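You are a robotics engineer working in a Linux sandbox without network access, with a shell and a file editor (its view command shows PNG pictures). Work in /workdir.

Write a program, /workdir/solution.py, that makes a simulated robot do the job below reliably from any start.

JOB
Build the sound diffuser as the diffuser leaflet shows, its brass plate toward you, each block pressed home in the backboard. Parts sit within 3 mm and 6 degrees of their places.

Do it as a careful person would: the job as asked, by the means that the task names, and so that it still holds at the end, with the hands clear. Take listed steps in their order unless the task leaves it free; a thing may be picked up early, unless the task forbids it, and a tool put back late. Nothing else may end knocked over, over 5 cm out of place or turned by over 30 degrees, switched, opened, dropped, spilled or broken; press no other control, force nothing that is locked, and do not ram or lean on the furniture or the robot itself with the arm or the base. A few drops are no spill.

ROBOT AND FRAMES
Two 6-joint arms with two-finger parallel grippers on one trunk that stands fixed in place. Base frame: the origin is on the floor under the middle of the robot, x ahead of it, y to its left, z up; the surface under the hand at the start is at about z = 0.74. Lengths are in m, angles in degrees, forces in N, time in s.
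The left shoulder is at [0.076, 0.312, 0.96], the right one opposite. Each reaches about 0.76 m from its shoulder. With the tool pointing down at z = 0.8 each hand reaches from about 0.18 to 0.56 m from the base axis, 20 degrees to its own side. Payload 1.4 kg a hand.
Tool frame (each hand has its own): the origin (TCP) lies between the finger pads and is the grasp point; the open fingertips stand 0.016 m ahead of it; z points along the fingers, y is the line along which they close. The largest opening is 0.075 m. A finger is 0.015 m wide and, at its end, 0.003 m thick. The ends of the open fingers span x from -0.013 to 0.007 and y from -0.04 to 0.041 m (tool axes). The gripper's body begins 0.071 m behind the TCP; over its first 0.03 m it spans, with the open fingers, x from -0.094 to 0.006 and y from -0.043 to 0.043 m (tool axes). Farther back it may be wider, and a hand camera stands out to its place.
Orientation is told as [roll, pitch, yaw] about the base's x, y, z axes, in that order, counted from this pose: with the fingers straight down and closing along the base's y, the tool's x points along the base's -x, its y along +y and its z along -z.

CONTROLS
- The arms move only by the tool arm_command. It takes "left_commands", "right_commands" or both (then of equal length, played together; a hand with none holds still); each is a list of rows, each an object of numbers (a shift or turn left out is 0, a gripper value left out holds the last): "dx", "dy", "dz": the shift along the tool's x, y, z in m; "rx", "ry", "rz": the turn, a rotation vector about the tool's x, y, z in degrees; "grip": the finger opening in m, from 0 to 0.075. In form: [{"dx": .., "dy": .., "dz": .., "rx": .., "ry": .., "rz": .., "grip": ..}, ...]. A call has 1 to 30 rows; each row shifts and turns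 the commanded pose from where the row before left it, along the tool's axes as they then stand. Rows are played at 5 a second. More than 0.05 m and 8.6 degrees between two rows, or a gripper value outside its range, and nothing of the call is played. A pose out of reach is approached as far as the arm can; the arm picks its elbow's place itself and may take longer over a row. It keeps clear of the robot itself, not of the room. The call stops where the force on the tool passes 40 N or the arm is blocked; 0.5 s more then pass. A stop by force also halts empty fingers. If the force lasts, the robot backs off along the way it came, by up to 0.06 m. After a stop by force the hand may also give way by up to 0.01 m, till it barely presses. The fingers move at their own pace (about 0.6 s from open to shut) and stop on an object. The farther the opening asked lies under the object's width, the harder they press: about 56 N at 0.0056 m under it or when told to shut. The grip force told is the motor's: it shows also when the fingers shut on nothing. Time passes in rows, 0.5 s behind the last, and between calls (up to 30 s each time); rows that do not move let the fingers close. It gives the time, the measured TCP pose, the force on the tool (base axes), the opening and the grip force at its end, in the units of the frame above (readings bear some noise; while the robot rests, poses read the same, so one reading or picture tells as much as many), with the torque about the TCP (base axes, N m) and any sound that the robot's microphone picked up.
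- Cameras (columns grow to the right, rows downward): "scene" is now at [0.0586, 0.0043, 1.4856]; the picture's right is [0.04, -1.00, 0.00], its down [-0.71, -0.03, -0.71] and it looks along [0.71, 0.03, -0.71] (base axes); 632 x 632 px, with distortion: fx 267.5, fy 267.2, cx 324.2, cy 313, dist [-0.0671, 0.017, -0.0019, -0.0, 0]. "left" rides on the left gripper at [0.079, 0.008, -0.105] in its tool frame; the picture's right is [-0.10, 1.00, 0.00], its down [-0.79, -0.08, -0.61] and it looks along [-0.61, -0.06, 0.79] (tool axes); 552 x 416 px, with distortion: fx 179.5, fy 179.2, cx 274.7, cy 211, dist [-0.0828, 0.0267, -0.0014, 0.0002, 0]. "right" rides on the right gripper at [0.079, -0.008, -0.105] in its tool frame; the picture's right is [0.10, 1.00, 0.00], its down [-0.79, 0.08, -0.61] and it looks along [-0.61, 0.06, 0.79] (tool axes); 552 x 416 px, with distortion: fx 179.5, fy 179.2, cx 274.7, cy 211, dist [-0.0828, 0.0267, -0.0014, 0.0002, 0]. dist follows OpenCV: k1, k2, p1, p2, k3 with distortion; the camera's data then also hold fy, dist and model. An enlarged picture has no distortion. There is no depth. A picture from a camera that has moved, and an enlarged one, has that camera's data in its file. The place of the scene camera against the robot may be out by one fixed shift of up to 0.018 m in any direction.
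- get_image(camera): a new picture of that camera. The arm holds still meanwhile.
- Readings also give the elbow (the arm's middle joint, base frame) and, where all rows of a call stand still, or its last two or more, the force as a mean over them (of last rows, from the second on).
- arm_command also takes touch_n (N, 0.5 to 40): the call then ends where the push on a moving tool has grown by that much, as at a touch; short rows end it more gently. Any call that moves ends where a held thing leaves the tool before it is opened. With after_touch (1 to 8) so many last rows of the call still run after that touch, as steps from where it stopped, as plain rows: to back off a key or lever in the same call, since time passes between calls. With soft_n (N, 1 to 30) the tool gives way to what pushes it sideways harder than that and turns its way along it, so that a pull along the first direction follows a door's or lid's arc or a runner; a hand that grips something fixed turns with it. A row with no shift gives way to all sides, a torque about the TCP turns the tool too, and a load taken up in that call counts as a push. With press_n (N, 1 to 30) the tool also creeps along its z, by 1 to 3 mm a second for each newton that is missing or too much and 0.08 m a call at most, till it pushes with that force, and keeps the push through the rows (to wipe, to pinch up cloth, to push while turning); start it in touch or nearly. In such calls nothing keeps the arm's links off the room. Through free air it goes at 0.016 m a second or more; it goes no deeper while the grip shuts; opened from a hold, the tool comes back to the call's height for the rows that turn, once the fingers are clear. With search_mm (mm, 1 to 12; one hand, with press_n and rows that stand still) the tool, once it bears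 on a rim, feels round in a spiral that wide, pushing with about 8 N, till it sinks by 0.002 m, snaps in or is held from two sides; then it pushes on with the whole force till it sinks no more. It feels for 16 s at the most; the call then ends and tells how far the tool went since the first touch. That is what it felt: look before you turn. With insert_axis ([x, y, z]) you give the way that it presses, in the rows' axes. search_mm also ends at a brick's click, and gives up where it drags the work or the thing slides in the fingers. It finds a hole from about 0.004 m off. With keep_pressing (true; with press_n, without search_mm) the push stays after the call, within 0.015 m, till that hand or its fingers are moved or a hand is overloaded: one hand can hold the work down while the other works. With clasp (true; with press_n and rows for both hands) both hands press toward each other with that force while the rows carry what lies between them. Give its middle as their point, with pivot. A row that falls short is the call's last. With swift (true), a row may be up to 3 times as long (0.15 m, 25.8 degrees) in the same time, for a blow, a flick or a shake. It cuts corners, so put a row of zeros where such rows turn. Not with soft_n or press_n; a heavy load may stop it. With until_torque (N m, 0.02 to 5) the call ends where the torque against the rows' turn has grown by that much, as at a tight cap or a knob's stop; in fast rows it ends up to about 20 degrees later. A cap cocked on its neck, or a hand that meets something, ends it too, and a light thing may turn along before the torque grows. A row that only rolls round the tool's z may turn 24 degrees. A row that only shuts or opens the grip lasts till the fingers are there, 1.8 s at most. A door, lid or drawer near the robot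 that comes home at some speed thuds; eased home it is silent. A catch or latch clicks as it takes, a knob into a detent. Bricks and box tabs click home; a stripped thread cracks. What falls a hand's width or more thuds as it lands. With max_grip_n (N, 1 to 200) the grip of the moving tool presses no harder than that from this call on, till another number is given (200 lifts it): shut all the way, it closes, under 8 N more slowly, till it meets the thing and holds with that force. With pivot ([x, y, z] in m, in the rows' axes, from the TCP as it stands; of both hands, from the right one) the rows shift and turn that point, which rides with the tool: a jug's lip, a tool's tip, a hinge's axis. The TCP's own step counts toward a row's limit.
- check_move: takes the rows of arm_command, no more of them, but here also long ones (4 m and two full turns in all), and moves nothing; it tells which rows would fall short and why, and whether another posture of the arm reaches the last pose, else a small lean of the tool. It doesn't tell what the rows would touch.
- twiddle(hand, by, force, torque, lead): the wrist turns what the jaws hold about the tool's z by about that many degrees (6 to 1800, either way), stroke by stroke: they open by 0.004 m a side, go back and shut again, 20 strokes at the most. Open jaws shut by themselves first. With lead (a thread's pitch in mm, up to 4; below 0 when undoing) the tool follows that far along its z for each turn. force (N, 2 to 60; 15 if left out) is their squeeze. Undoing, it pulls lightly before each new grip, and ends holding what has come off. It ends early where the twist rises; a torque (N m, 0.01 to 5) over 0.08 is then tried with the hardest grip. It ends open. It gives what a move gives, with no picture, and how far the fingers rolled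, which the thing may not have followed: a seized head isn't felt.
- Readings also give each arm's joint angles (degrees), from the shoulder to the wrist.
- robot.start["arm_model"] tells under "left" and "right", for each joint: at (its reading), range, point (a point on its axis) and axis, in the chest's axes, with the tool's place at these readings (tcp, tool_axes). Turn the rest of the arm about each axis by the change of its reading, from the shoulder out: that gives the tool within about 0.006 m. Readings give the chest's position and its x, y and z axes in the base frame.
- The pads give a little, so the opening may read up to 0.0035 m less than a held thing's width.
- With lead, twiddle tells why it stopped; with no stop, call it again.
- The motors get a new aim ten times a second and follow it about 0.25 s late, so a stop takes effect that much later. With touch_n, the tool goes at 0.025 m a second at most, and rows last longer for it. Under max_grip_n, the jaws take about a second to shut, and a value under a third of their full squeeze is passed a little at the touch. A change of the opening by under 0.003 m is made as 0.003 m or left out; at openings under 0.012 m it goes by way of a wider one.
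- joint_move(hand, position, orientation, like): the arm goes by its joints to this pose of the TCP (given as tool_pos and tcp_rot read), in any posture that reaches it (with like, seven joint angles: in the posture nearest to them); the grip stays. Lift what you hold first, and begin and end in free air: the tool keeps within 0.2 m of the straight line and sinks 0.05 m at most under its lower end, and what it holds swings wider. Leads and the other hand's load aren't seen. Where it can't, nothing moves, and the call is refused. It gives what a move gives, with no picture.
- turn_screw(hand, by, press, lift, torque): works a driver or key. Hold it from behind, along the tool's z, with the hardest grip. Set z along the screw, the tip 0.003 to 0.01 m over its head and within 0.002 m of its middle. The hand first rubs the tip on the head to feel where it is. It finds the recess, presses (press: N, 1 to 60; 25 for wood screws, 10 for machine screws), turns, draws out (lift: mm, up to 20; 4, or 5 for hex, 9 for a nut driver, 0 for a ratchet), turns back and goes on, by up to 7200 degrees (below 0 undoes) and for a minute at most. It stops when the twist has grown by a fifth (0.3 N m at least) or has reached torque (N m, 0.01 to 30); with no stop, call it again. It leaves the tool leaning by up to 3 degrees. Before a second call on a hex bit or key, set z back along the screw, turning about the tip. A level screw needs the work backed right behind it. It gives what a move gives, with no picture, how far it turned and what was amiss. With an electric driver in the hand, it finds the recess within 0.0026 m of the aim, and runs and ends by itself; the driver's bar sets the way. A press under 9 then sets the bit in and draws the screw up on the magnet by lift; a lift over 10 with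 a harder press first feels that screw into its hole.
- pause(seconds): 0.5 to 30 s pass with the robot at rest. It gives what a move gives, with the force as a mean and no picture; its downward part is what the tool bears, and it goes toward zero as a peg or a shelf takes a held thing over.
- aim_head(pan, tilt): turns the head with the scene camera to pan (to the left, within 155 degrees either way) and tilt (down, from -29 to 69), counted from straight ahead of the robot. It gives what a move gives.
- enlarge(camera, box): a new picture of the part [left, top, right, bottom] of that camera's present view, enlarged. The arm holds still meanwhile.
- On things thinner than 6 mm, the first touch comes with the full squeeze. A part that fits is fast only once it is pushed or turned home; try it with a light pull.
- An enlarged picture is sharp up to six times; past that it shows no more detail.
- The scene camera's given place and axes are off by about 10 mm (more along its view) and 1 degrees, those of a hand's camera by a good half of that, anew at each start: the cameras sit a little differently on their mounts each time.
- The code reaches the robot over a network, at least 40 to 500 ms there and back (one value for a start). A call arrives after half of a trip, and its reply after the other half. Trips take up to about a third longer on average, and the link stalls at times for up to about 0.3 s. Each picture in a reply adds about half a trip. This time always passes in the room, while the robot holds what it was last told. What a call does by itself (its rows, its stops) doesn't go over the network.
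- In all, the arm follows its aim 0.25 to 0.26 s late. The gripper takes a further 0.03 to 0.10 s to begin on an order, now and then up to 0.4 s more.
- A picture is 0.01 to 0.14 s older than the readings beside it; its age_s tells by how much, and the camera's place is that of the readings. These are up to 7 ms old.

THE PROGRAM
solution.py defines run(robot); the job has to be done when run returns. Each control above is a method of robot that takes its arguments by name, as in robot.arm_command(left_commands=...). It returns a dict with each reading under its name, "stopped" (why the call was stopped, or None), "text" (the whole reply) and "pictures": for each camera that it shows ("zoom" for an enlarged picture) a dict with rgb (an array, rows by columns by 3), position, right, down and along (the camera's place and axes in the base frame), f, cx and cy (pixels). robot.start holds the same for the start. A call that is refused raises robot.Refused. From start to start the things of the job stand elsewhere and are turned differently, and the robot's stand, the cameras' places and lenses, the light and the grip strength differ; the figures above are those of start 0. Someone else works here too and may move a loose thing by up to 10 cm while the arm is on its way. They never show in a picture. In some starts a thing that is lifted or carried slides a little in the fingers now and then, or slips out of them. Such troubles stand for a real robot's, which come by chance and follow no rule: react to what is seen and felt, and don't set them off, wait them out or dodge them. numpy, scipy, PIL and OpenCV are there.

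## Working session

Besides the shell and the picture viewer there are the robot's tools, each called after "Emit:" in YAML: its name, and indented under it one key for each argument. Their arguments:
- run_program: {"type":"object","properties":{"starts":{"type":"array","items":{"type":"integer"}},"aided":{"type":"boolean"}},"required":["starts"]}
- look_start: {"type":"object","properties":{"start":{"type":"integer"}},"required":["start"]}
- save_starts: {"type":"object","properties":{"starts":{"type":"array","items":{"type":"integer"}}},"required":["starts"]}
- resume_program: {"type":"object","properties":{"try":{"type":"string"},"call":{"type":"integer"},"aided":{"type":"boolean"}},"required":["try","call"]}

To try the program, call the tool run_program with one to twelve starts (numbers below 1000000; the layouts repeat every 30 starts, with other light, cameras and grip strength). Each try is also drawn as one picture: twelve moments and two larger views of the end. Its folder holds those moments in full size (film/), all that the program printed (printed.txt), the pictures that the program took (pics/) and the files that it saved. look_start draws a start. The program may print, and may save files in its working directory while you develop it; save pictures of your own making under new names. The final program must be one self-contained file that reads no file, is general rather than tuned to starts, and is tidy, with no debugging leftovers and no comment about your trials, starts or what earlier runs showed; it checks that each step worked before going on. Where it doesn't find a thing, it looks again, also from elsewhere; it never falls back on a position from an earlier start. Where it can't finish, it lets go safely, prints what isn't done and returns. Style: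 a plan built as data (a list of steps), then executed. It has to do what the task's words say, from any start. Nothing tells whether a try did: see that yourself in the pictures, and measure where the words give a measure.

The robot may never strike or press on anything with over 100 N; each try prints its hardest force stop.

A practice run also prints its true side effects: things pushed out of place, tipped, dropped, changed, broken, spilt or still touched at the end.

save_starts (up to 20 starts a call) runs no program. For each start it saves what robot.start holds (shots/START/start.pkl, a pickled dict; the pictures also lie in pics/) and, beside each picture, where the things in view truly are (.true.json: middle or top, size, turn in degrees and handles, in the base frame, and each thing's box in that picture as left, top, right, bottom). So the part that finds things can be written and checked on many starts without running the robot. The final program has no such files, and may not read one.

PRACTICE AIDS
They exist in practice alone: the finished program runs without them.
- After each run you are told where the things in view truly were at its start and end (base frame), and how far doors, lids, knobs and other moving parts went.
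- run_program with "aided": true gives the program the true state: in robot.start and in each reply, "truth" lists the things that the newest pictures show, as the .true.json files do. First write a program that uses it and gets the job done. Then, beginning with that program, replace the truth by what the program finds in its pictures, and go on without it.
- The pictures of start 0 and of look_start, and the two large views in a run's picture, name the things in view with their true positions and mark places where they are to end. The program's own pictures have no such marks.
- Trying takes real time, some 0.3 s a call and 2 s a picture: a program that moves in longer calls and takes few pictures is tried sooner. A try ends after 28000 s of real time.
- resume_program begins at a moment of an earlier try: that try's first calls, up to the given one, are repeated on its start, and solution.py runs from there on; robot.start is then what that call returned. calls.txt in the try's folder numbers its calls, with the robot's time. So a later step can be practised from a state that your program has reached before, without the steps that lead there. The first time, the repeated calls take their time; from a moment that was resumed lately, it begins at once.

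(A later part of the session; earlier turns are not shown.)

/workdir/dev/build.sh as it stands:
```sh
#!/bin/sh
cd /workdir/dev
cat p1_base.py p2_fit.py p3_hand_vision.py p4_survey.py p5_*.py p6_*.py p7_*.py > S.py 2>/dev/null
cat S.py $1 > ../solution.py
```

```bash
cd /workdir/dev; cat p7_c_job.py
```

```text
# ---------------------------------------------------------------- the job

TRIES = 12
# Forces that work a tenon into its socket. They cancel out sideways, so that the backboard stays where it is.
STIR = np.array([[-3, 0, -5], [0, 3, -5], [3, 0, -5], [0, -3, -5], [-3, 0, -5], [3, 0, -5], [0, 0, -3.0]])
PRESS_FORCES = (20, 25, 30)


class Job:
    def __init__(self, robot):
        self.link = Link(robot)
        self.arms, self.scene = self.link.arms, Scene(self.link)
        self.planner = Planner(self.scene)
        self.pressed = Counter()

    @property
    def board(self):
        return self.scene.board

    # ------------------------------------------------------------ moving and looking about

    def travel(self, arm, goal, grip=None):
        """Takes the tool over everything to a pose above the goal, by the highest of the routes that it reaches."""
        if abs(goal.yaw - arm.tool.yaw) > np.radians(150):
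            self.park(arm)
        points = gripper_points(round(max(arm.gap, grip or 0), 3), arm.side)
        if arm.held:
            points = np.vstack([points, block_points(arm.held)])
        relief = Relief(self.scene.obstacles(), CLEAR)
        for lowest, step in ((OVER_ALL, 0.04), (0.0, 0.025))[bool(arm.held):]:
            poses = route(arm.tool, goal, points, relief, lowest)
            if arm.reaches(poses[1:]) and np.isfinite(arm.strain(poses[-1:])).all():
                break
        if not arm.reaches(poses[-1:]):
            raise Trouble(f"the {arm.hand} hand has no way to {goal.p.round(3)}")
        if poses[0].p[2] > arm.tool.p[2] + 0.004:
            arm.move(poses[0], step=0.025, rests=0)
        arm.forget_sighting()
        arm.move(*poses[1:], step=step, grip=grip)

    def park(self, arm):
        """Takes the hand out of the head's view and the other hand's way; with a block it stays low."""
        goal = leaning([0.30, 0.40 * arm.side, TABLE_Z + 0.05 + arm.held.height if arm.held else 1.0], 25)
        if np.linalg.norm(arm.tool.p - goal.p) > 0.03:
            self.travel(arm, goal)

    def park_other(self, arm):
        self.park(self.arms[arm is self.arms[0]])

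    def clear_view(self):
        for arm in sorted(self.arms, key=lambda arm: abs(arm.tool.p[1])):
            self.park(arm)

    def calibrate(self, arm):
        """Finds how the camera sits on the hand and what the hand's readings are off by."""
        front = self.scene.tray.pose.p[0] - TRAY[0] / 2
        for aside in (0.22, 0.1, 0.42):
            self.travel(arm, leaning([front - 0.15, aside * arm.side, OVER_ALL], 0), grip=0.075)
            arm.mount = arm.given_mount
            mount = mount_from_fingertips(arm.view(TIP_BOX), arm.gap)
            if mount:
                arm.mount = mount
                self.travel(arm, leaning([front - 0.05, self.board.pose.p[1] + 0.17 * arm.side, OVER_ALL + 0.03], 10))
                self.scene.look(arm, target=self.board, wide=True)
                return self.park(arm)
        raise Trouble(f"the {arm.hand} fingertips were not found in the hand's picture")

    def search_by_hand(self):
        """Looks with the hands' cameras, behind the backboard and beside it, for blocks that the head does not see."""
        for arm in self.arms:
            for ahead, aside, tilt, yaw in ((-0.02, 0.27, 15, -55), (-0.1, 0.3, 5, 0)):
                if self.scene.lacking() and not arm.held:
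                    position = self.board.pose.apply([ahead, aside * arm.side, 0.19])
                    self.travel(arm, leaning(position, tilt, np.radians(yaw) * arm.side))
                    self.scene.find_loose([self.scene.look(arm)])
            self.park(arm)

    # ------------------------------------------------------------ taking a block and letting it go

    def examine_new_blocks(self):
        """Takes a close look at each block that has fallen or been moved."""
        for block in [block for block in self.scene.loose if not block.examined]:
            viewpoint = self.planner.viewpoint(block)
            if viewpoint:
                self.park_other(viewpoint.arm)
                with self.planner.attempt(viewpoint.tool):
                    self.travel(viewpoint.arm, viewpoint.tool, grip=WIDE_OPEN)
                    self.scene.examine(viewpoint.arm, block)

    def pick(self, take):
        arm, block, grip = take.arm, take.block, take.grip
        block.pose = take.pose
        clear = block.corners()[:, 2].max() - take.tool.p[2] + 0.026
        self.park_other(arm)
        self.travel(arm, take.tool.shifted((clear + 0.022) * Z), grip=take.opening)
        for height, step in ((clear, 0.02), (0.001, 0.01)):
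            self.scene.look(arm, target=block)
            arm.move((block.pose @ grip).shifted(height * Z), step=step)
        goal, miss = block.pose @ grip, np.zeros(3)
        for _ in range(3):
            before, miss = miss, arm.tool.p - goal.p
            if abs(miss[2] - 0.0005) < 0.003 and np.abs(miss).max() < 0.004:
                break
            overshot = miss @ before < 0
            arm.move(goal.shifted(0.5 * overshot * miss), step=0.006)
        if np.linalg.norm(arm.tool.p - goal.p) < 0.008:
            arm.set_grip(0.0)
        if not arm.grips_block:
            block.doubted = True
            raise Trouble(f"the fingers did not get hold of the {block.name}")
        self.scene.loose.remove(block)
        arm.held, self.link.snapped = Block(block.kind, squared_up(arm.tool.inverse() @ block.pose)), False

    def release(self, arm, opening=OPEN):
        arm.held = None
        arm.set_grip(opening)

    def put_down(self, arm, near):
        """Puts the held block on a free spot of the table, which is chosen anew if it turns in the fingers."""
        self.park_other(arm)
        for _ in range(3):
            place, before = self.planner.place_for(arm, near), arm.held.pose
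            tool = place.release @ before.inverse()
            with self.planner.attempt(tool):
                self.travel(arm, tool.shifted(0.025 * Z))
            self.scene.check_load(arm, arm.view())
            if np.all(np.abs(before.twist_to(arm.held.pose)) < np.repeat([0.004, np.radians(3)], 3)):
                break
        tool = place.release @ arm.held.pose.inverse()
        arm.move(tool.shifted(0.01 * Z), step=0.01)
        arm.move(tool.shifted(-0.003 * Z), step=0.004, free=False)
        block = Block(arm.held.kind, place.rest)
        block.put_down = True
        self.scene.loose.append(block)
        self.release(arm, OPEN + 0.008)

    def fetch(self, kind, cell):
        """Gives the arm that holds a block for the cell. First it sets right what has fallen or is in the way."""
        for arm in self.arms:
            if arm.held and self.planner.grip_serves(arm, cell):
                return arm
            if arm.held:
                self.put_down(arm, self.board.seat(cell).p[1] if arm.held.kind == kind else 0.45 * arm.side)
        for _ in range(TRIES):
            self.examine_new_blocks()
            take = self.planner.next_take(kind, cell)
            if not take:
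                break
            with self.planner.attempt(take.tool):
                self.pick(take)
            if take.near is None:
                return take.arm
            self.put_down(take.arm, take.near)
        raise Trouble(f"no hand can bring any {kind} block to its socket")

    # ------------------------------------------------------------ seating a block

    def gates(self, cell):
        """The heights over the seat at which the block must be well aligned, each with the best offset there.

        These are the tops of the neighbours, and last the socket's rim. A push of the leaning tool drives the block
        outward, so the tenon is brought down on the near side of its socket.
        """
        tops = {(row - cell[0], column - cell[1], 0): HEIGHTS[kind] for (row, column), kind in self.board.seated.items()
                if max(abs(row - cell[0]), abs(column - cell[1])) == 1}
        gates = []
        for top in sorted(set(tops.values()), reverse=True):
            steps = np.array([step for step in tops if tops[step] == top])
            beside = steps[np.abs(steps).sum(axis=1) == 1]
            away = np.where(beside.any(axis=0), beside.sum(axis=0), 0.5 * np.sign(steps.sum(axis=0)))
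            gates.append((top, 0.0012 * away - 0.0005 * X))
        return gates + [(TENON, -0.0013 * X)]

    def off_seat(self, arm, cell):
        return self.board.seat(cell).inverse().apply(arm.load().pose.p)

    def lower(self, arm, cell):
        """Brings the held block down between its neighbours until its tenon is in the socket.

        Where it is off its line or held up, it is lifted a little and brought down anew, wider of what held it.
        """
        def tool_for(offset):
            return self.board.seat(cell) @ Pose(np.eye(3), offset) @ arm.held.pose.inverse()

        def passed(top):
            return top - (0.0045 if top == TENON else 0.003)

        if np.all(np.abs(self.off_seat(arm, cell)) < 0.005):
            return
        gates, expected = self.gates(cell), np.inf
        self.park_other(arm)
        self.travel(arm, tool_for((gates[0][0] + 0.02) * Z))
        for _ in range(12 + 4 * len(gates)):
            if self.link.snapped:
                return
            self.scene.look(arm, target=self.board)
            here = self.off_seat(arm, cell)
            ahead = [(top, aside) for top, aside in gates if here[2] > passed(top)]
            if not ahead:
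                return
            if not self.planner.grip_serves(arm, cell):
                self.put_down(arm, self.board.seat(cell).p[1])
                raise Trouble("the block had slid too far in the fingers and was put down")
            top, aside = ahead[0]
            over, miss, held_up = here[2] - top, np.abs(here - aside)[:2].max(), here[2] > expected
            if held_up and top != TENON:
                aside[:] = np.clip(1.5 * aside, -0.003, 0.003)
            if held_up or over < 0.010 and miss > (0.003 if over > 0.0015 else 0.002):
                level = here[2] if over > 0.010 else top
                arm.move(arm.tool.shifted((level + 0.016 - here[2]) * Z), step=0.01)
                arm.move(tool_for(aside + (level + 0.005) * Z), step=0.008)
                expected = np.inf
            elif over > 0.010:
                level, step = (top + 0.022, 0.015) if over > 0.035 else (top + 0.005, 0.01)
                arm.move(tool_for(aside + level * Z), step=step)
                expected = level + 0.007
            else:
                arm.move(tool_for(aside + (top - 0.008) * Z), step=0.004, free=False)
                if top == TENON and self.off_seat(arm, cell)[2] > top - 0.005:
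                    arm.push(arm.load().pose.p, *STIR)
                expected = passed(top)
        raise Trouble(f"the {arm.held.name} did not go into its socket")

    def press(self, arm):
        """Pushes the block down, a little harder each time, until it is heard to snap home."""
        way = 0.12 * unit((arm.tool.p - arm.kinematics.points[0]) * [1, 1, 0]) - Z
        for force in PRESS_FORCES:
            arm.push(arm.load().pose.p, *np.outer([force, force, force, 4], way), step=0.022, rests=0)
            if self.link.snapped:
                break
        arm.relax()

    def seat(self, kind, cell):
        """Seats a block. One that gives no snap is let go, found anew and pressed again; then it must be home."""
        if cell in self.board.seated:
            return
        arm = self.fetch(kind, cell)
        try:
            self.lower(arm, cell)
            self.press(arm)
            self.pressed[cell] += 1
        finally:
            home = arm.held and (self.link.snapped or self.pressed[cell] > 2)
            if home and np.abs(self.off_seat(arm, cell)[:2]).max() < PITCH / 2:
                self.board.seated[cell] = kind
                self.release(arm)
        if arm.held:
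            self.scene.loose.append(arm.load())
            self.scene.loose[-1].doubted = True
            self.release(arm)
            raise Trouble(f"the {kind} block did not snap home")

    # ------------------------------------------------------------ working through a plan

    def let_go_of_strays(self):
        """Opens each hand that has no proper hold of a block."""
        for arm in self.arms:
            if not arm.grips_block:
                arm.held = None
            if not arm.held and (arm.gap < OPEN - 0.003 or arm.reading("finger_force") > 5):
                self.release(arm, np.clip(arm.gap + 0.012, OPEN, 0.075))

    def regroup(self):
        """After a trouble: draws back and looks at everything again."""
        self.let_go_of_strays()
        self.clear_view()
        if self.board:
            self.scene.survey()
            self.search_by_hand()
            self.scene.add_faint_finds()

    def give_up(self):
        """Puts down what the hands hold and moves them clear, as far as that can be done."""
        for _ in range(3):
            try:
                self.let_go_of_strays()
                for arm in self.arms:
                    if arm.held:
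                        self.put_down(arm, arm.tool.p[1])
                return self.clear_view()
            except Trouble as trouble:
                print(f"Let go: {trouble}")

    def work_through(self, steps):
        """Does the steps in their order, each until it works; gives those that are left undone."""
        for index, step in enumerate(steps):
            for attempt in range(TRIES):
                try:
                    if attempt:
                        self.regroup()
                    step.action(*step.arguments)
                    break
                except Trouble as trouble:
                    print(f"{step.name}: {trouble}")
            else:
                return steps[index:]
        return []


@dataclass
class Step:
    name: str
    action: object
    arguments: tuple = ()


def preparation(job):
    return [Step("Move the hands out of view", job.clear_view),
            Step("Read the leaflet", job.scene.read_leaflet),
            Step("Find the backboard and the blocks", job.scene.survey),
            *(Step(f"Calibrate the {arm.hand} hand", job.calibrate, (arm,)) for arm in job.arms),
            Step("Look for hidden blocks", job.search_by_hand)]


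def assembly(job):
    """The leaflet's steps: kind by kind from the shortest up, and within a kind from the back row forward."""
    design = job.scene.design
    return [*(Step(f"Seat the {kind} block of row {cell[0] + 1}, column {cell[1] + 1}", job.seat, (kind, cell))
              for kind in HEIGHTS for cell in sorted(design) if design[cell] == kind),
            Step("Move the hands clear", job.clear_view),
            Step("Check the diffuser", job.scene.check_diffuser)]


def run(robot):
    job = Job(robot)
    undone = job.work_through(preparation(job))
    undone = undone + assembly(job) if undone else job.work_through(assembly(job))
    if undone:
        job.give_up()
        print("Not done:", "; ".join(step.name for step in undone))
    else:
        print("The diffuser is built.")
```

```bash
cd /workdir/dev; cat p4_survey.py; cat replay.py
```

```text
# ---------------------------------------------------------------- finding the things

# How many times brighter than the backboard's top each wood is in red, green and blue: facing up, facing sideways.
WOOD = {"short": ((3.1, 3.1, 2.2), (1.56, 1.32, 0.78)), "medium": ((2.25, 0.89, 0.81), (1.24, 0.37, 0.23)),
        "tall": ((2.5, 1.85, 1.02), (1.35, 0.85, 0.28)), "extra tall": ((1.09, 0.63, 0.58), (0.62, 0.33, 0.19))}
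WOOD_SPREAD = ((0.22, 0.16, 0.24), (0.55, 0.28, 0.40))
# The tones that the leaflet's plan view prints for each kind, and for no block, against their mean.
INK = {"short": (0.62, -0.31, 0.08), "medium": (-0.29, 0.57, -0.22), "tall": (0.16, -0.03, 0.38),
       "extra tall": (-0.55, 0.01, -0.26), None: (-0.59, -0.39, -0.40)}
ALL_CELLS = list(itertools.product(range(ROWS), range(COLUMNS)))
# The ways in which a block's body can stand, lean or lie, about 15 degrees apart.
ATTITUDES = np.array([Rotation.from_euler("ZYZ", [heading, tilt, roll], degrees=True).as_matrix()
                      for tilt, step in ((0, 360), (15, 45), (30, 30), (45, 20), (60, 18), (75, 15), (90, 10))
                      for heading in range(0, 360 if tilt < 90 else 180, step) for roll in range(0, 90, 15)])
UPRIGHT = ATTITUDES[:6]
# The ratings from which a find counts as a block, and from which it is worth a closer look.
SURE, FAINT = 0.5, 0.35


def tone(rgb):
    """Brightness, red over green and green over blue, as logarithms."""
    return np.log(np.minimum(rgb, 255) + 4.0) @ np.array([[1 / 3, 1, 0], [1 / 3, -1, 1], [1 / 3, 0, -1]])


def board_colour(view, board, solids):
    """The colour of the backboard's top, from the bare strips round and between the sockets."""
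    points = board.pose.apply([[x, y, 0] for x in np.array([-1.5, -0.5, 0.5, 1.62]) * PITCH
                               for y in np.linspace(-0.112, 0.112, 17)])
    seen = view.holds(view.project(points)) & ~hidden(view.camera.p, points, solids)
    return np.median(view.colours(points[seen][None])[0], axis=0) if seen.any() else None


def wood_match(colours, kind, sideways, reference):
    """How well colours agree with a face of that kind of block (0 to 1); gloss can throw them far off."""
    miss = (tone(colours) - tone(reference * WOOD[kind][sideways])) / WOOD_SPREAD[sideways]
    return 1 / (1 + np.sum(miss ** 2, axis=-1) ** 1.5 / 12)


def colour_support(view, block, solids, reference):
    """How well the parts of the block's faces that show have the block's colour."""
    low, high = block_extent(block.kind)
    shares = np.array(list(itertools.product((0.2, 0.5, 0.8), repeat=3)))
    points, sideways = [], []
    for axis, end in itertools.product(range(3), (0, 1)):
        face = shares[shares[:, axis] == 0.5]
        face[:, axis] = end
        face, normal = block.pose.apply(low + face * (high - low)), block.pose.R[:, axis] * (2 * end - 1)
        sight = view.camera.p - face.mean(axis=0)
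        if normal @ sight > 0.2 * np.linalg.norm(sight):
            points.append(face)
            sideways += [normal[2] < 0.6] * len(face)
    points, sideways = np.concatenate(points), np.array(sideways)
    seen = view.holds(view.project(points)) & ~hidden(view.camera.p, points, solids)
    colours = view.colours(points[None])[0]
    match = np.where(sideways, *(wood_match(colours, block.kind, side, reference) for side in (1, 0)))
    return match[seen].sum() / max(seen.sum(), 1)


def edge_agreement(view, block, solids):
    """For each point on the block's edges that should show, how clearly the picture has an edge there."""
    points = edge_points(view, block, solids + solids_of([block]))
    return find_edges(view, *projected_edges(view, block.pose, points)[1:], 1.5)[1] if len(points) else np.zeros(0)


def without_edges(view, bodies, solids):
    """The view with the edges of these bodies wiped out."""
    keep = np.ones(view.rgb.shape[:2], np.float32)
    for body in bodies:
        _, pixels, normals, _ = projected_edges(view, body.pose, edge_points(view, body, solids))
        along = 0.8 * view.spacing * normals[:, ::-1] * [1, -1]
        cv2.polylines(keep, np.stack([pixels - along, pixels + along], axis=1).round().astype(np.int32), False, 0, 4)
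    rest, keep = copy.copy(view), cv2.GaussianBlur(keep, (0, 0), 1.0)[..., None]
    rest.gx, rest.gy, rest.maps = view.gx * keep, view.gy * keep, {}
    return rest


def overlaps(block, boxes):
    inner = block.pose.apply(box_corners(*(block_extent(block.kind) + [[0.008], [-0.008]])))
    inner = np.vstack([inner, (inner + block.middle) / 2])
    return any(box.distance(inner).min() < 0 for box in boxes)


class Search:
    """Looks in one picture for blocks among the bodies that are known."""

    def __init__(self, view, known, hiding, reference):
        self.view, self.reference = view, reference
        self.solids = solids_of(known) + hiding
        self.rest = without_edges(view, known, self.solids)
        self.relief = Relief([box for body in known if not isinstance(body, Block) for box in body.boxes()], 0)

    def template_support(self, kind, attitudes, spots, maps, colour):
        """How well a block in each attitude fits with its middle at each of the spots, which lie close together."""
        view, (width, height) = self.view, self.view.size
        low, high = block_extent(kind) - HEIGHTS[kind] / 2 * Z
        edges = np.repeat(box_edges(low, high), 4, axis=0)
        spans = edges[:, 1] - edges[:, 0]
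        points, spans, one_face, other_face, inner = (vectors @ attitudes.transpose(0, 2, 1) for vectors in (
            edges[:, 0] + np.tile([0.15, 0.38, 0.62, 0.85], 12)[:, None] * spans, spans, edges[:, 2], edges[:, 3],
            box_corners(low / 2, high / 2)))
        pixel = spots.mean(axis=0)
        ground = min(self.relief.under(view.ground_point(pixel, FLOOR_Z + 0.03)), FLOOR_Z + BOARD[2])
        rise = np.abs(attitudes[:, 2]) @ high + TENON * (attitudes[:, 2, 2] > 0.95)
        middles = view.ground_point(pixel, ground + rise)[:, None]
        pixels, sight = view.project(middles + points), view.camera.p - middles - points
        along = view.project(middles + points + 0.01 * spans) - pixels
        weights = np.linalg.norm(along, axis=-1) ** 0.5 * (np.maximum((sight * one_face).sum(axis=-1),
                                                                      (sight * other_face).sum(axis=-1)) > 0)
        layers = np.round(np.arctan2(along[..., 0], -along[..., 1]) * 8 / np.pi).astype(int) % 8 * width * height

        def under(image, places, offset=0):
            steps = offset + np.round(places - pixel).astype(int) @ [1, width]
            return image.take((spots @ [1, width])[:, None, None] + steps, mode="clip")

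        edge = np.einsum("sap,ap->sa", under(maps, pixels, layers), np.float32(weights / weights.sum(axis=1)[:, None]))
        return edge * (0.5 + 0.5 * under(colour, view.project(middles + inner)).mean(axis=-1))

    def proposals(self, kind, attitudes, within, count):
        """The likeliest pixels and attitudes for a block of the kind, among the places that pass the test."""
        view = self.view
        side = view.f * SIDE / np.linalg.norm(view.ground_point(view.size / 2, FLOOR_Z + SIDE) - view.camera.p)
        stride, maps = max(int(side / 11), 2), self.rest.edge_maps(round(max(side / 16, 1.5), 1))
        colour = np.float32(np.maximum(*(wood_match(view.rgb, kind, face, self.reference) for face in (0, 1))))
        promise = (cv2.blur(cv2.dilate(maps.max(axis=0), np.ones((2 * stride,) * 2)), (int(1.5 * side),) * 2)
                   * cv2.blur(0.4 + colour, (int(side / 2),) * 2))
        spots = np.argwhere(promise[::stride, ::stride] > 0.06)[:, ::-1] * stride
        spots = spots[within(view.ground_point(spots, FLOOR_Z + 0.03))]
        spots = spots[np.argsort(-promise[spots[:, 1], spots[:, 0]])[:3_000_000 // len(attitudes)]]
        tiles = spots // int(2 * side) @ [1, 1000]
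        scores, flat = np.zeros((len(spots), len(attitudes))), is_flat(attitudes)
        for tile in set(tiles):
            scores[tiles == tile] = self.template_support(kind, attitudes, spots[tiles == tile], maps, colour)
        scores *= np.where(flat, 1.15, 1)
        for _ in range(count if len(spots) else 0):
            spot, way = np.unravel_index(scores.argmax(), scores.shape)
            yield spots[spot], attitudes[way]
            apart = np.linalg.norm(spots - spots[spot], axis=1) / side
            alike = np.abs(attitudes.transpose(0, 2, 1) @ attitudes[way])[:, ::2].max(axis=2).min(axis=1) > 0.93
            alike &= np.abs(attitudes[:, :, 2] @ attitudes[way][:, 2]) > 0.93
            scores[np.ix_(apart < 0.4, alike & (flat <= flat[way]))] = 0
            scores[apart < 1] *= 0.93

    def rested(self, block, level):
        """Slides the block along the line of sight till it rests at the level; tells if something bears it there."""
        sight = block.middle - self.view.camera.p
        block.pose = block.pose.shifted(sight * (level - block.corners()[:, 2].min()) / sight[2])
        feet = block.corners()[block.corners()[:, 2] < level + 0.006]
        feet = np.vstack([feet + share * (block.middle - feet) for share in (0, 0.2, 0.6)])
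        return np.any(np.abs(self.relief.under(feet) - level) < 0.003)

    def fitted(self, block):
        freedom = spread(0.005, 0, 0, 8) if is_flat(block.pose.R) else spread(0.005, 0.004, 8, 8)
        fit(self.view, FIXED, [(block, freedom)], lambda: self.solids + solids_of([block]), narrowing(4))
        return block

    def likelier(self, ends):
        """Of one body with its tenon at either end, the one that the picture shows."""
        return max(ends, key=lambda end: np.sum(edge_agreement(self.view, end, self.solids) - 0.4))

    def near(self, block):
        """A block like this one, close by and either way round, that fits the picture best."""
        ends = [Block(block.kind, block.pose), block.turned_over()]
        for end in ends:
            pose = end.pose.shifted((block.corners()[:, 2].min() - end.corners()[:, 2].min()) * Z)
            pose_search(self.view, end, self.solids, [pose], grid(0.0121, 0.0015))
            self.fitted(end)
        return self.likelier(ends)

    def candidates(self, kind, attitudes, within, count):
        """The proposals fitted to the picture, each on all that could bear it, with its tenon at the likelier end."""
        view = self.view
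        for pixel, attitude in self.proposals(kind, attitudes, within, count):
            beneath = view.ground_point(pixel, np.arange(FLOOR_Z, OVER_ALL, 0.01))[:, None] + grid(0.031, 0.03)
            for level in np.unique(self.relief.under(beneath)):
                shoulder = view.ground_point(pixel, level) - attitude[:, 2] * HEIGHTS[kind] / 2
                block = Block(kind, Pose(attitude, shoulder))
                ends = [self.fitted(end) for end in (block, block.turned_over()) if self.rested(end, level)]
                if ends:
                    yield self.likelier(ends)

    def rating(self, block, others=()):
        """How sure it is (0 to 1) that the picture shows this block, where the other blocks may hide parts of it."""
        solids = self.solids + solids_of(others)
        edges = edge_agreement(self.view, block, solids) + edge_agreement(self.rest, block, solids)
        side = self.view.f * SIDE / np.linalg.norm(block.middle - self.view.camera.p) / self.view.spacing
        colour = colour_support(self.view, block, solids, self.reference)
        return edges.sum() / 2 / (len(edges) + 1.5 * side) * (2 + colour) / 3 * (1.1 if is_flat(block.pose.R) else 1)


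def best_blocks(candidates, wanted, obstacles, least):
    """Takes the surest of the candidates, each a block and the search that found it, up to the wanted counts.

    Longer blocks go first where it is close, since the end of one can pass for a shorter block.
    """
    searches = {block: search for block, search in candidates if not overlaps(block, obstacles)}
    ratings = {block: search.rating(block) for block, search in searches.items()}
    found = []
    while ratings and max(ratings.values()) > least:
        best = max(ratings, key=lambda block: (ratings[block] > least) * (ratings[block] + 1.2 * block.height))
        found.append(best)
        enough = sum(block.kind == best.kind for block in found) == wanted[best.kind]
        for block in list(ratings):
            near = np.linalg.norm(block.middle - best.middle) < 0.15
            if enough and block.kind == best.kind or near and overlaps(block, best.boxes()):
                del ratings[block]
            elif near:
                ratings[block] = searches[block].rating(block, found)
    return found


def quadrilaterals(rgb):
    """The corners of dark four-sided patches on a bright ground, clockwise from the upper left."""
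    blue = cv2.GaussianBlur(rgb[..., 2], (0, 0), 0.7)
    paper = cv2.dilate(blue, np.ones((25, 25)))
    for share in (0.5, 0.6, 0.7):
        for contour in cv2.findContours((blue < share * paper).astype(np.uint8), cv2.RETR_LIST,
                                        cv2.CHAIN_APPROX_SIMPLE)[0]:
            area = cv2.contourArea(contour)
            if area > 500 and cv2.contourArea(contour, oriented=True) < 0:
                points = contour[:, 0].astype(np.float32)
                corners = points[(points @ np.array([[-1, 1, 1, -1], [-1, -1, 1, 1]])).argmax(axis=0)]
                if 0.9 < cv2.contourArea(corners) / area < 1.1:
                    yield corners


def read_plan_view(view):
    """The leaflet's view from above: its kinds by cell and its corners in the picture, or None."""
    x, y = BOARD[:2] / 2
    frame = np.float32([[x, y], [x, -y], [-x, -y], [-x, y]])
    spots = np.array([cell_offset(cell) + grid(0.0091, 0.009) for cell in ALL_CELLS])[..., :2]
    best, least = None, 12.0
    for corners in quadrilaterals(view.rgb):
        tones = tone(sample(view.rgb, cv2.perspectiveTransform(spots, cv2.getPerspectiveTransform(frame, corners))))
        miss = tones[:, :, None] - tones.mean(axis=(0, 1)) - np.array(list(INK.values()))
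        for _ in range(3):
            cost = np.sum((miss / [0.2, 0.12, 0.15]) ** 2, axis=-1).mean(axis=1)
            miss = miss - miss[np.arange(len(cost)), :, cost.argmin(axis=1)].mean(axis=(0, 1))
        kinds = [list(INK)[k] for k in cost.argmin(axis=1)]
        if set(kinds) >= set(HEIGHTS) and cost.min(axis=1).max() < least:
            best = {cell: kind for cell, kind in zip(ALL_CELLS, kinds) if kind}, corners
            least = cost.min(axis=1).max()
    return best


class Head:
    """The head camera. It takes enlarged pictures of parts of the table and keeps what its place was off by."""

    def __init__(self, link):
        self.link, self.error, self.whole, self.read = link, np.zeros(6), None, None

    def aim(self, pan, tilt):
        self.link.call("aim_head", pan=pan, tilt=tilt)
        picture = self.link.call("get_image", camera="scene")["pictures"]["scene"]
        self.whole = View(picture, camera_pose(picture), IDENTITY)

    def view(self, middle, reach):
        pixel = self.whole.project(np.array(middle, float))
        half = min(self.whole.f * reach / np.linalg.norm(middle - self.whole.camera.p), self.whole.size.min() / 2 - 1)
        pixel = np.clip(pixel, half, self.whole.size - half)
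        picture = self.link.picture("scene", np.r_[pixel - half, pixel + half].astype(int).tolist())
        self.read = camera_pose(picture)
        return View(picture, self.read.nudged(self.error), IDENTITY, spacing=4.5)

    def note_sighting(self, view):
        self.error = self.read.twist_to(view.rig)
from S import *
import S,json,sys,glob,pickle,time
from viz import overlay,save
np.set_printoptions(precision=2,suppress=True,linewidth=200)
class FA:
    def load(s,tool=None): return Block(s.held.kind,tool@s.held.pose)
def scene_of(e):
    sc=Scene.__new__(Scene); sc.design=e['design']; sc.board=Board(Pose(*e['board']),e['design']); sc.board.seated=dict(e['seated']); sc.tray=Tray(Pose(*e['tray']))
    sc.loose=[Block(k,Pose(R,p)) for k,R,p in e['loose']]; sc.leaflet=Box(upright(*e['leaflet'],0),np.array([0,-.1,-.02]),np.array([.1,.3,.25])); sc.arms=[]; sc.reference=e['reference']; return sc
def looks(run):
    L=pickle.load(open(f'../runs/{run}/looks.pkl','rb')); fs=[]
    for f in sorted(glob.glob(f'../runs/{run}/pics/*_zoom.json'),key=lambda f:int(f.split('/')[-1].split('_')[0])):
        j=json.load(open(f))
        if any(abs(j['f']-e['f'])<1e-6 for e in L): fs.append(f)
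    if len(fs)!=len(L): print('count',len(fs),len(L))
    for e,f in zip(L,fs): e['file']=f
    return L
def load(e):
    j=json.load(open(e['file'])); j['rgb']=cv2.imread(e['file'][:-5]+'.png')[...,::-1].copy()
    arm=FA(); arm.hand=e['hand']; arm.gap=e['gap']; arm.held=e['held'] and Block(e['held'][0],Pose(*e['held'][1:]))
    return scene_of(e),arm,View(j,Pose(*e['rig']),Pose(*e['mount']))
if __name__=='__main__':
    ims=[]
    for a in sys.argv[1:]:
        run,n=a.split(':'); e=next(e for e in looks(run) if e['n']==int(n))
        for wide in (False,True):
            sc,arm,v=load(e)
            try: r=sc.match(arm,v,wide); print(a,wide,round(support_of(list(r.values())),2),[(b.name,c,round(s,2)) for b,(c,s) in r.items() if c>5],Pose(*e['read']).twist_to(v.rig)*[1e3,1e3,1e3,57,57,57])
            except Trouble as t: print(t)
            if not wide: ims.append(overlay(S,v,[sc.board]+sc.loose,solids_of([sc.board]+sc.loose)+gripper_solids(v.rig,arm.gap),1))
    save('../pics/m.png',ims,2)
```

View /workdir/runs/038_start74/pics/334_zoom.png

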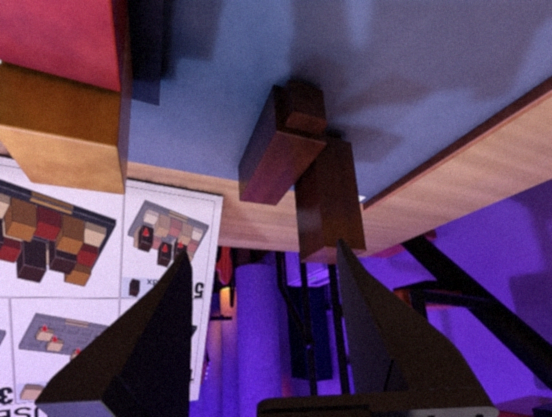

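```bash
cd /workdir/dev; export OMP_NUM_THREADS=1 OPENBLAS_NUM_THREADS=1; ./build.sh >/dev/null; grep -n "" ../runs/038_start74/log.txt | sed -n '1,5p'; grep -n -i "examin\|slip\|left the tool" ../runs/038_start74/log.txt | cut -c1-260 | head -20; cat viz.py; cat tail.py
```

```text
1:[   1    1.6]   move right 1 to [ 300. -400. 1000.] miss [-2.1 -2.   0.1] F [ 0.7 -0.9  1. ] gap 0.0749 
2:[   2    3.3]   move left 1 to [ 300.  400. 1000.] miss [-2.4  0.5  1.6] F [-0.2  0.9 -0.4] gap 0.0749 
3:[   7    4.5]  find_loose 4.7s [('t', 452, -285, 762, -4), ('e', 526, 228, 762, 5), ('e', 512, -359, 762, 6), ('t', 531, -283, 762, 82), ('e', 605, 229, 762, 2), ('m', 446, 153, 762, 9), ('s', 445, 228, 762, 0), ('m', 609, -206, 762, 81), ('m', 530, -208, 762, -1), ('s', 526, 154, 762, 4), ('t', 610, -282, 762, 85), ('t', 505, 304, 762, 4), ('s', 606, 155, 762, 0), ('s', 450, -210, 762, 0)]
4:[   7    4.5] survey 6.7s board [517.9 -27.8 772. ] 0.7 [('t', 452, -285, 762, -4), ('e', 526, 228, 762, 5), ('e', 512, -359, 762, 6), ('t', 531, -283, 762, 82), ('e', 605, 229, 762, 2), ('m', 446, 153, 762, 9), ('s', 445, 228, 762, 0), ('m', 609, -206, 762, 81), ('m', 530, -208, 762, -1), ('s', 526, 154, 762, 4), ('t', 610, -282, 762, 85), ('t', 505, 304, 762, 4), ('s', 606, 155, 762, 0), ('s', 450, -210, 762, 0)] lacking {}
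5:[   7    4.5] calibrate
343:[ 287  434.0]    !! arm_command [] stopped in row 5: the held thing left the tool; the commande
344:[ 287  434.0] PRINT Seat the extra tall block of row 1, column 3: the extra tall block has slipped out of the left hand
354:[ 294  446.0] examine 1.5s ('e', 'FALLEN', [615, 188, 770], [1.0, 0.05, 0.0])  -> [('e', 'FALLEN', [615, 187, 770], [-1.0, -0.05, -0.0])] 
374:[ 308  474.6] examine 1.6s ('e', 358, 33, 752, 60)  -> [('e', 'FALLEN', [364, 36, 790], [0.0, -0.0, -1.0])] 
import numpy as np, cv2
def overlay(S,view,bodies,solids,scale=2):
    im=cv2.resize(np.clip(255*(view.rgb/255)**0.7,0,255).astype(np.uint8),None,fx=scale,fy=scale,interpolation=cv2.INTER_CUBIC)
    for b in bodies:
        pts=S.edge_points(view,b,solids)
        if not len(pts): continue
        w,px,n,sg=S.projected_edges(view,b.pose,pts)
        off,wt=S.find_edges(view,px,n,sg,1.5)
        for p,k in zip(px,wt):
            cv2.circle(im,(int(round(((p[0]+.5)*scale-.5)*16)),int(round(((p[1]+.5)*scale-.5)*16))),int(20*scale/2+4),(0,255,0) if k>0.4 else (255,255,0),-1,cv2.LINE_AA,4)
    return im
def save(path,ims,cols):
    h=max(i.shape[0] for i in ims);w=max(i.shape[1] for i in ims)
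    rows=(len(ims)+cols-1)//cols
    W=np.zeros((rows*h,cols*w,3),np.uint8)
    for k,i in enumerate(ims): W[k//cols*h:k//cols*h+i.shape[0],k%cols*w:k%cols*w+i.shape[1]]=i
    cv2.imwrite(path,W[...,::-1])


import pickle, time, traceback
_L = open('log.txt', 'w'); _P = []; _N = [0]; _T = [0.0]; _TRUTH = [None]
def _log(*a):
    _L.write(f'[{_N[0]:4d} {_T[0]:6.1f}] ' + ' '.join(str(np.round(x, 1)) if isinstance(x, np.ndarray) else str(x) for x in a) + '\n'); _L.flush()
_HOME = np.array([(.45,.22),(.61,-.29),(.53,-.215),(.51,.295),(.45,-.215),(.45,.145),(.53,.22),(.53,.145),(.51,-.365),(.45,-.29),(.61,.145),(.61,.22),(.61,-.215),(.53,-.29)])
_SEEN = []; _B = [np.array([.52, -.035])]
def _odd(truth):
    j = _JOB[0]
    for t in truth:
        c = np.array(t.get('centre', [9, 9, 9]))
        if 'backboard' in t['name'] and np.linalg.norm(c[:2] - _B[0]) > .003:
            _B[0] = c[:2]; _log('ODD', t['name'], t['centre'], t['yaw'])
        if 'block' not in t['name']: continue
        if np.linalg.norm(_HOME - c[:2], axis=1).min() < .002 and t['tilt'] < 3: continue
        if any(a.held and np.linalg.norm(a.read.p - c) < .075 and t['name'].startswith(a.held.kind) for a in j.arms): continue
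        if abs(c[0] - _B[0][0]) < .06 and abs(c[1] - _B[0][1]) < .1 and t['tilt'] < 3 and t['foot_top_z'][0] < .763: continue
        if any(np.linalg.norm(c - s) < .002 for s in _SEEN): continue
        _SEEN.append(c); _log('ODD', t['name'], t['centre'], 'yaw', t['yaw'], 'tilt', t['tilt'])
class _Rec:
    def __init__(s, r): s._r = r; s.start = r.start; s.Refused = r.Refused
    def __getattr__(s, name):
        def call(**kw):
            out = getattr(s._r, name)(**kw); _N[0] += 1; _T[0] = out.get('time_s', _T[0])
            if out.get('truth') and name == 'enlarge': _TRUTH[0] = out['truth']; _odd(out['truth'])
            heard = [l for l in out['text'].split('\n') if 'heard' in l]
            if 'out of reach' in out['text']: _log('   !! OUT OF REACH', [l for l in out['text'].split('\n') if 'out of reach' in l][0][:200])
            if heard or out.get('stopped'): _log('   !!', name, heard, (out.get('stopped') or '').replace(' (left hand)', '').replace(' (right hand)', '')[:60])
            return out
        return call
def _wrap(cls, name, before=None, after=None):
    f = getattr(cls, name)
    def g(*a, **k):
        if before: before(*a, **k)
        t = time.process_time()
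        r = f(*a, **k)
        if after: after(r, time.process_time() - t, *a, **k)
        return r
    setattr(cls, name, g)
_JOB = [None]
def _held(arm):
    if not arm.held: return ''
    j = _JOB[0].scene; b = arm.load(); loc = j.board.pose.inverse() @ b.pose
    off = min((loc.p - cell_offset(c) for c in j.design), key=lambda v: np.linalg.norm(v[:2]))
    return f'held off {np.round(off*1e3,1)} rot {np.round(np.degrees(turn_vector(loc.R)),1)} tcp-in-block {np.round(arm.held.pose.inverse().p*1e3,1)}'
_wrap(Arm, 'move', after=lambda r, dt, arm, *p, **k: _log('  move', arm.hand, len(p), 'to', p[-1].p * 1e3, 'miss', (arm.tool.p - p[-1].p) * 1e3, 'F', arm.reading('force'), 'gap', arm.gap, _held(arm)))
_wrap(Arm, 'push', after=lambda r, dt, arm, p, *f, **k: _log('  push', len(f), np.array(f[-1]), 'F', arm.reading('force'), 'T', arm.reading('ft_torque') * 10, _held(arm)))
_wrap(Arm, 'set_grip', after=lambda r, dt, arm, g: _log('  grip', g, arm.gap, arm.reading('finger_force'), 'F', arm.reading('force')))
_M = []
def _before_move(arm, *p, **k): arm._b = arm.angles
def _after_move(r, dt, arm, *p, **k):
    _M.append(dict(n=_N[0], hand=arm.hand, before=arm._b, after=arm.angles, aimed=arm.kinematics.inverse([arm.aim], arm.angles)[0][0], held=arm.held and arm.held.kind, count=len(p), miss=arm.tool.p - p[-1].p, **k))
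_wrap(Arm, 'move', _before_move, _after_move)
_R = [None]
_wrap(Scene, 'match', after=lambda r, dt, *a: _R.__setitem__(0, r))
_lh = locate_held
def locate_held(view, held, solids):
    pose, sup = _lh(view, held, solids); d = held.pose.twist_to(pose)
    if sup < .7 or np.linalg.norm(pose.inverse().p - held.pose.inverse().p) > .004 or np.linalg.norm(d[3:]) > .07: _log('    LOAD', round(sup, 2), 'tib change', (pose.inverse().p - held.pose.inverse().p) * 1e3, np.degrees(d[3:]))
    return pose, sup
def _after_look(r, dt, scene, arm, *a, **k):
    r, _R[0] = _R[0] or {}, None
    _log('  look', arm.hand, f'{dt:.1f}s sup {support_of(list(r.values())):.2f} n {sum(c for c,_ in r.values())} err', arm.error[:3] * 1e3, np.degrees(arm.error[3:]), 'low', [(b.name, c, round(s, 2)) for b, (c, s) in r.items() if c > 5 and s < .55], _held(arm))
_wrap(Scene, 'look', after=_after_look)
def _b(b): return (b.kind[0], *np.round(b.pose.p * 1e3).astype(int).tolist(), round(np.degrees(b.pose.yaw))) if b.pose.R[2, 2] > .999 else (b.kind[0], 'FALLEN', np.round(b.middle * 1e3).astype(int).tolist(), np.round(b.pose.R[:, 2], 2).tolist())
def _t(t): return f'yaw {np.degrees(t.yaw):.0f} slant {np.degrees(np.arccos(-t.R[2, 2])):.0f} z {np.round(t.R[:, 2], 2).tolist()}'
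def _take(r): return (r.arm.hand, _b(r.block), _t(r.pose @ r.grip), 'tib', r.grip.p * 1e3, 'open', r.opening, f'cost {r.cost:.1f}', 'near', r.near and round(r.near, 2)) if r else ('none',)
_wrap(Planner, 'next_take', after=lambda r, dt, job, *a: _log('choose', a, f'{dt:.1f}s', *_take(r)))
_wrap(Planner, 'place_for', after=lambda r, dt, job, arm, near: _log('place_for', f'{dt:.1f}s', _b(Block(arm.held.kind, r.rest)), _t(r.release @ arm.held.pose.inverse()), f'cost {r.cost:.1f}'))
_wrap(Scene, 'survey', after=lambda r, dt, s: _log('survey', f'{dt:.1f}s', 'board', s.board.pose.p * 1e3, round(np.degrees(s.board.pose.yaw), 1), [_b(b) for b in s.loose], 'lacking', dict(s.lacking())))
_wrap(Scene, 'examine', before=lambda s, *a: setattr(s, '_m', len(s.loose) - 1), after=lambda r, dt, s, arm, b: _log('examine', f'{dt:.1f}s', _b(b), 'FAINT' * b.faint, '->', [_b(x) for x in s.loose[s._m:]], 'KEPT' * (b in s.loose)))
_wrap(Scene, 'find_loose', before=lambda s, *a, **k: setattr(s, '_n', len(s.loose)), after=lambda r, dt, s, *a, **k: _log(' find_loose', f'{dt:.1f}s', [_b(b) for b in s.loose[s._n:]]))
_wrap(Job, 'put_down', after=lambda r, dt, j, *a: _log('put at', _b(j.scene.loose[-1])))
_ea = edge_agreement
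def _check(scene):
    global edge_agreement
    def ea(view, block, solids):
        e = _ea(view, block, solids); _log('  check', _b(block), len(e), round(float(e.mean()), 2) if len(e) else None); return e
    edge_agreement = ea
_wrap(Scene, 'check_diffuser', before=_check)
for _n in ('pick', 'lower', 'press', 'regroup', 'calibrate', 'put_down', 'drag', 'set_right', 'search_by_hand', 'give_up'):
    if hasattr(Job, _n): _wrap(Job, _n, before=lambda job, *a, _n=_n: _log(_n))
def _state():
    j = _JOB[0].scene
    return dict(n=_N[0], board=(j.board.pose.R, j.board.pose.p), tray=(j.tray.pose.R, j.tray.pose.p), seated=dict(j.board.seated), design=j.design, reference=j.reference, leaflet=j.leaflet.pose.p,
                loose=[(b.kind, b.pose.R, b.pose.p) for b in j.loose], truth=_TRUTH[0], head_error=j.head.error)
_view = Arm.view
def _view2(arm, box=HAND_BOX):
    view = _view(arm, box); read = arm.kinematics.pose(arm.angles)
    if box is not HAND_BOX: return view
    _P.append(dict(_state(), hand=arm.hand, f=view.f, centre=view.centre, read=(read.R, read.p), error=arm.error, mount=(arm.mount.R, arm.mount.p), gap=arm.gap,
                   held=arm.held and (arm.held.kind, arm.held.pose.R, arm.held.pose.p), rig=(view.rig.R, view.rig.p)))
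    return view
Arm.view = _view2
_wrap(Job, '__init__', after=lambda r, dt, job, robot: _JOB.__setitem__(0, job))
_print = print
def print(*a):
    _print(*a); _log('PRINT', *a)
_MAIN = [run]
def run(robot):
    try:
        _MAIN[0](_Rec(robot))
    except Exception:
        _log(traceback.format_exc()); raise
    finally:
        pickle.dump(_P, open('looks.pkl', 'wb')); pickle.dump(_M, open('moves.pkl', 'wb'))
```

```bash
cd /workdir/dev; cat p1_base.py | sed -n 1,244p
```

```text
"""Builds the sound diffuser that the leaflet shows.

The head camera reads the leaflet's plan view and finds the backboard and the blocks. From these a list of steps
is made and then worked through. Each hand is steered by its own camera: the edges of the known solids are fitted
to its pictures, which tells where the fingers and the held block truly are against the block or the socket.
"""
import contextlib
import copy
import functools
import itertools
from collections import Counter
from dataclasses import dataclass, replace

import cv2
import numpy as np
from scipy.optimize import linear_sum_assignment
from scipy.spatial import ConvexHull
from scipy.spatial.transform import Rotation

cv2.setNumThreads(1)

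# The kit. Lengths in m. The kinds are listed in the order of the leaflet's steps.
HEIGHTS = {"short": 0.025, "medium": 0.050, "tall": 0.075, "extra tall": 0.100}
SIDE = 0.040
WEIGHT_PER_HEIGHT = 9.5
TENON, TENON_SIDE = 0.012, 0.028
SOCKET = 0.0290
BEVEL = 0.0003
PITCH = 0.042
ROWS, COLUMNS = 3, 5
BOARD = np.array([0.154, 0.238, 0.021])
PLATE = (-0.0762, -0.0668, 0.035)
TRAY = np.array([0.274, 0.762, 0.010])
RIM = 0.009
FLOOR_Z = 0.750
TABLE_Z = 0.740
OVER_ALL = FLOOR_Z + TENON + max(HEIGHTS.values()) + 0.035

X, Y, Z = np.eye(3)
FINGERS_DOWN = np.diag([-1.0, 1.0, -1.0])


class Trouble(Exception):
    """A step did not work out; the message says how."""


# ---------------------------------------------------------------- geometry

def turn(vector):
    return Rotation.from_rotvec(vector).as_matrix()


def turn_vector(matrix):
    return Rotation.from_matrix(matrix).as_rotvec()


def unit(vector):
    return vector / np.linalg.norm(vector)


@dataclass
class Pose:
    R: np.ndarray
    p: np.ndarray

    def __matmul__(self, other):
        return Pose(self.R @ other.R, self.R @ other.p + self.p)

    def inverse(self):
        return Pose(self.R.T, -self.R.T @ self.p)

    def apply(self, points):
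        return np.asarray(points) @ self.R.T + self.p

    def shifted(self, shift):
        return Pose(self.R, self.p + shift)

    def nudged(self, twist):
        """Shifted by twist[:3] and turned about its own origin by twist[3:], both in the outer axes."""
        return Pose(turn(twist[3:]) @ self.R, self.p + twist[:3])

    def twist_to(self, other):
        return np.r_[other.p - self.p, turn_vector(other.R @ self.R.T)]

    @property
    def yaw(self):
        return float(np.arctan2(-self.R[0, 1], self.R[1, 1]))


IDENTITY = Pose(np.eye(3), np.zeros(3))


def upright(x, y, z, yaw):
    return Pose(turn(yaw * Z), np.array([x, y, z], float))


def is_flat(R):
    """Whether a box with these axes has a face level."""
    return np.abs(R[..., 2, :]).max(axis=-1) > 0.9995


def box_corners(low, high):
    return np.array(list(itertools.product(*zip(low, high))), float)


def hull_planes(points):
    """Rows [n, d] such that n . x + d <= 0 inside the convex hull of the points."""
    return np.unique(np.round(ConvexHull(points).equations, 7), axis=0)


def placed_planes(planes, pose):
    normals = planes[:, :3] @ pose.R.T
    return np.c_[normals, planes[:, 3] - normals @ pose.p]


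def box_edges(low, high):
    """Each edge as its two ends, the normals of its two faces and the way to its darker side (if known)."""
    edges = []
    for axis in range(3):
        u, v = (axis + 1) % 3, (axis + 2) % 3
        for su, sv in itertools.product((-1, 1), repeat=2):
            a, b = np.array(low, float), np.array(high, float)
            a[u] = b[u] = high[u] if su > 0 else low[u]
            a[v] = b[v] = high[v] if sv > 0 else low[v]
            edges.append([a, b, su * np.eye(3)[u], sv * np.eye(3)[v], np.zeros(3)])
    return edges


def cell_offset(cell):
    """Rows count from the back and columns from the left, as in the leaflet's view from above."""
    row, column = cell
    return np.array([((ROWS - 1) / 2 - row) * PITCH, ((COLUMNS - 1) / 2 - column) * PITCH, 0.0])


def block_extent(kind):
    """The low and high corners of a block's body as its bevelled edges show."""
    return np.array([[-SIDE / 2, -SIDE / 2, 0], [SIDE / 2, SIDE / 2, HEIGHTS[kind]]]) + [[BEVEL], [-BEVEL]]


@dataclass
class Box:
    pose: Pose
    low: np.ndarray
    high: np.ndarray

    def planes(self):
        return placed_planes(np.r_[np.c_[np.eye(3), -self.high], np.c_[-np.eye(3), self.low]], self.pose)

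    def distance(self, points):
        """How far each point is from the box; negative inside it."""
        local = (points - self.pose.p) @ self.pose.R
        beyond = np.maximum(self.low - local, local - self.high)
        return np.linalg.norm(np.maximum(beyond, 0), axis=-1) + np.minimum(beyond.max(axis=-1), 0)

    def corners(self):
        return self.pose.apply(box_corners(self.low, self.high))


class Block:
    """A block. Its pose is that of its shoulder's middle, where the tenon begins; z runs up the block."""

    def __init__(self, kind, pose):
        self.kind, self.pose, self.height = kind, pose, HEIGHTS[kind]
        self.name = f"{kind} block"
        self.doubted = self.examined = self.put_down = self.faint = False

    def boxes(self):
        half = TENON_SIDE / 2
        return [Box(self.pose, *block_extent(self.kind)),
                Box(self.pose, np.array([-half, -half, -TENON]), np.array([half, half, 0]))]

    def visible_edges(self):
        return np.concatenate([box_edges(box.low, box.high) for box in self.boxes()[:1 if self.standing else 2]])

    def corners(self):
        return np.vstack([box.corners() for box in self.boxes()])

    def turned_over(self):
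        """The same body with the tenon at its other end."""
        return Block(self.kind, self.pose @ Pose(turn(np.pi * X), self.height * Z))

    @property
    def middle(self):
        return self.pose.apply(self.height / 2 * Z)

    @property
    def standing(self):
        return self.pose.R[2, 2] > 0.99


class Board:
    """The backboard and the blocks seated in it. Its pose is that of its top's middle; the plate is toward -x."""

    def __init__(self, pose, cells):
        self.pose, self.cells, self.seated = pose, list(cells), {}
        self.name, self.doubted = "backboard", False
        self.low, self.high = BOARD * [-0.5, -0.5, -1], BOARD * [0.5, 0.5, 0]

    def seat(self, cell):
        return self.pose @ Pose(np.eye(3), cell_offset(cell))

    def blocks(self):
        return [Block(kind, self.seat(cell)) for cell, kind in self.seated.items()]

    def bears(self, block):
        """Whether some part of the block is over the backboard."""
        points = self.pose.inverse().apply(block_points(block))
        return np.all(np.abs(points[:, :2]) < self.high[:2], axis=1).any()

    def boxes(self):
        return [Box(self.pose, self.low, self.high)] + [block.boxes()[0] for block in self.blocks()]

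    def visible_edges(self):
        edges = box_edges(self.low, self.high)
        near, far, half = PLATE
        for x, darker in ((near, -X), (far, X)):
            edges.append([np.array([x, -half, 0]), np.array([x, half, 0]), Z, Z, darker])
        for side in (-1, 1):
            edges.append([np.array([near, side * half, 0]), np.array([far, side * half, 0]), Z, Z, side * Y])
        for cell in self.cells:
            middle = cell_offset(cell)
            if cell in self.seated:
                edges += box_edges(*(middle + block_extent(self.seated[cell])))
                continue
            for out, along in ((X, Y), (-X, Y), (Y, X), (-Y, X)):
                rim = middle + out * SOCKET / 2
                edges.append([rim - along * SOCKET / 2, rim + along * SOCKET / 2, -out, -out, -Z - out])
        return np.array(edges)


class Tray:
    """The tray with a rim at either end. Its pose is that of its floor's middle."""

    def __init__(self, pose):
        self.pose = pose

    def boxes(self):
        x, y, z = TRAY * [0.5, 0.5, 1]
        return [Box(self.pose, np.array(low), np.array(high)) for low, high in (
            ([-x, -y, -z], [x, y, 0]), ([-x, y, -z], [x, y + RIM, RIM]), ([-x, -y - RIM, -z], [x, -y, RIM]))]

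    def visible_edges(self):
        return np.concatenate([box_edges(box.low, box.high) for box in self.boxes()])
```

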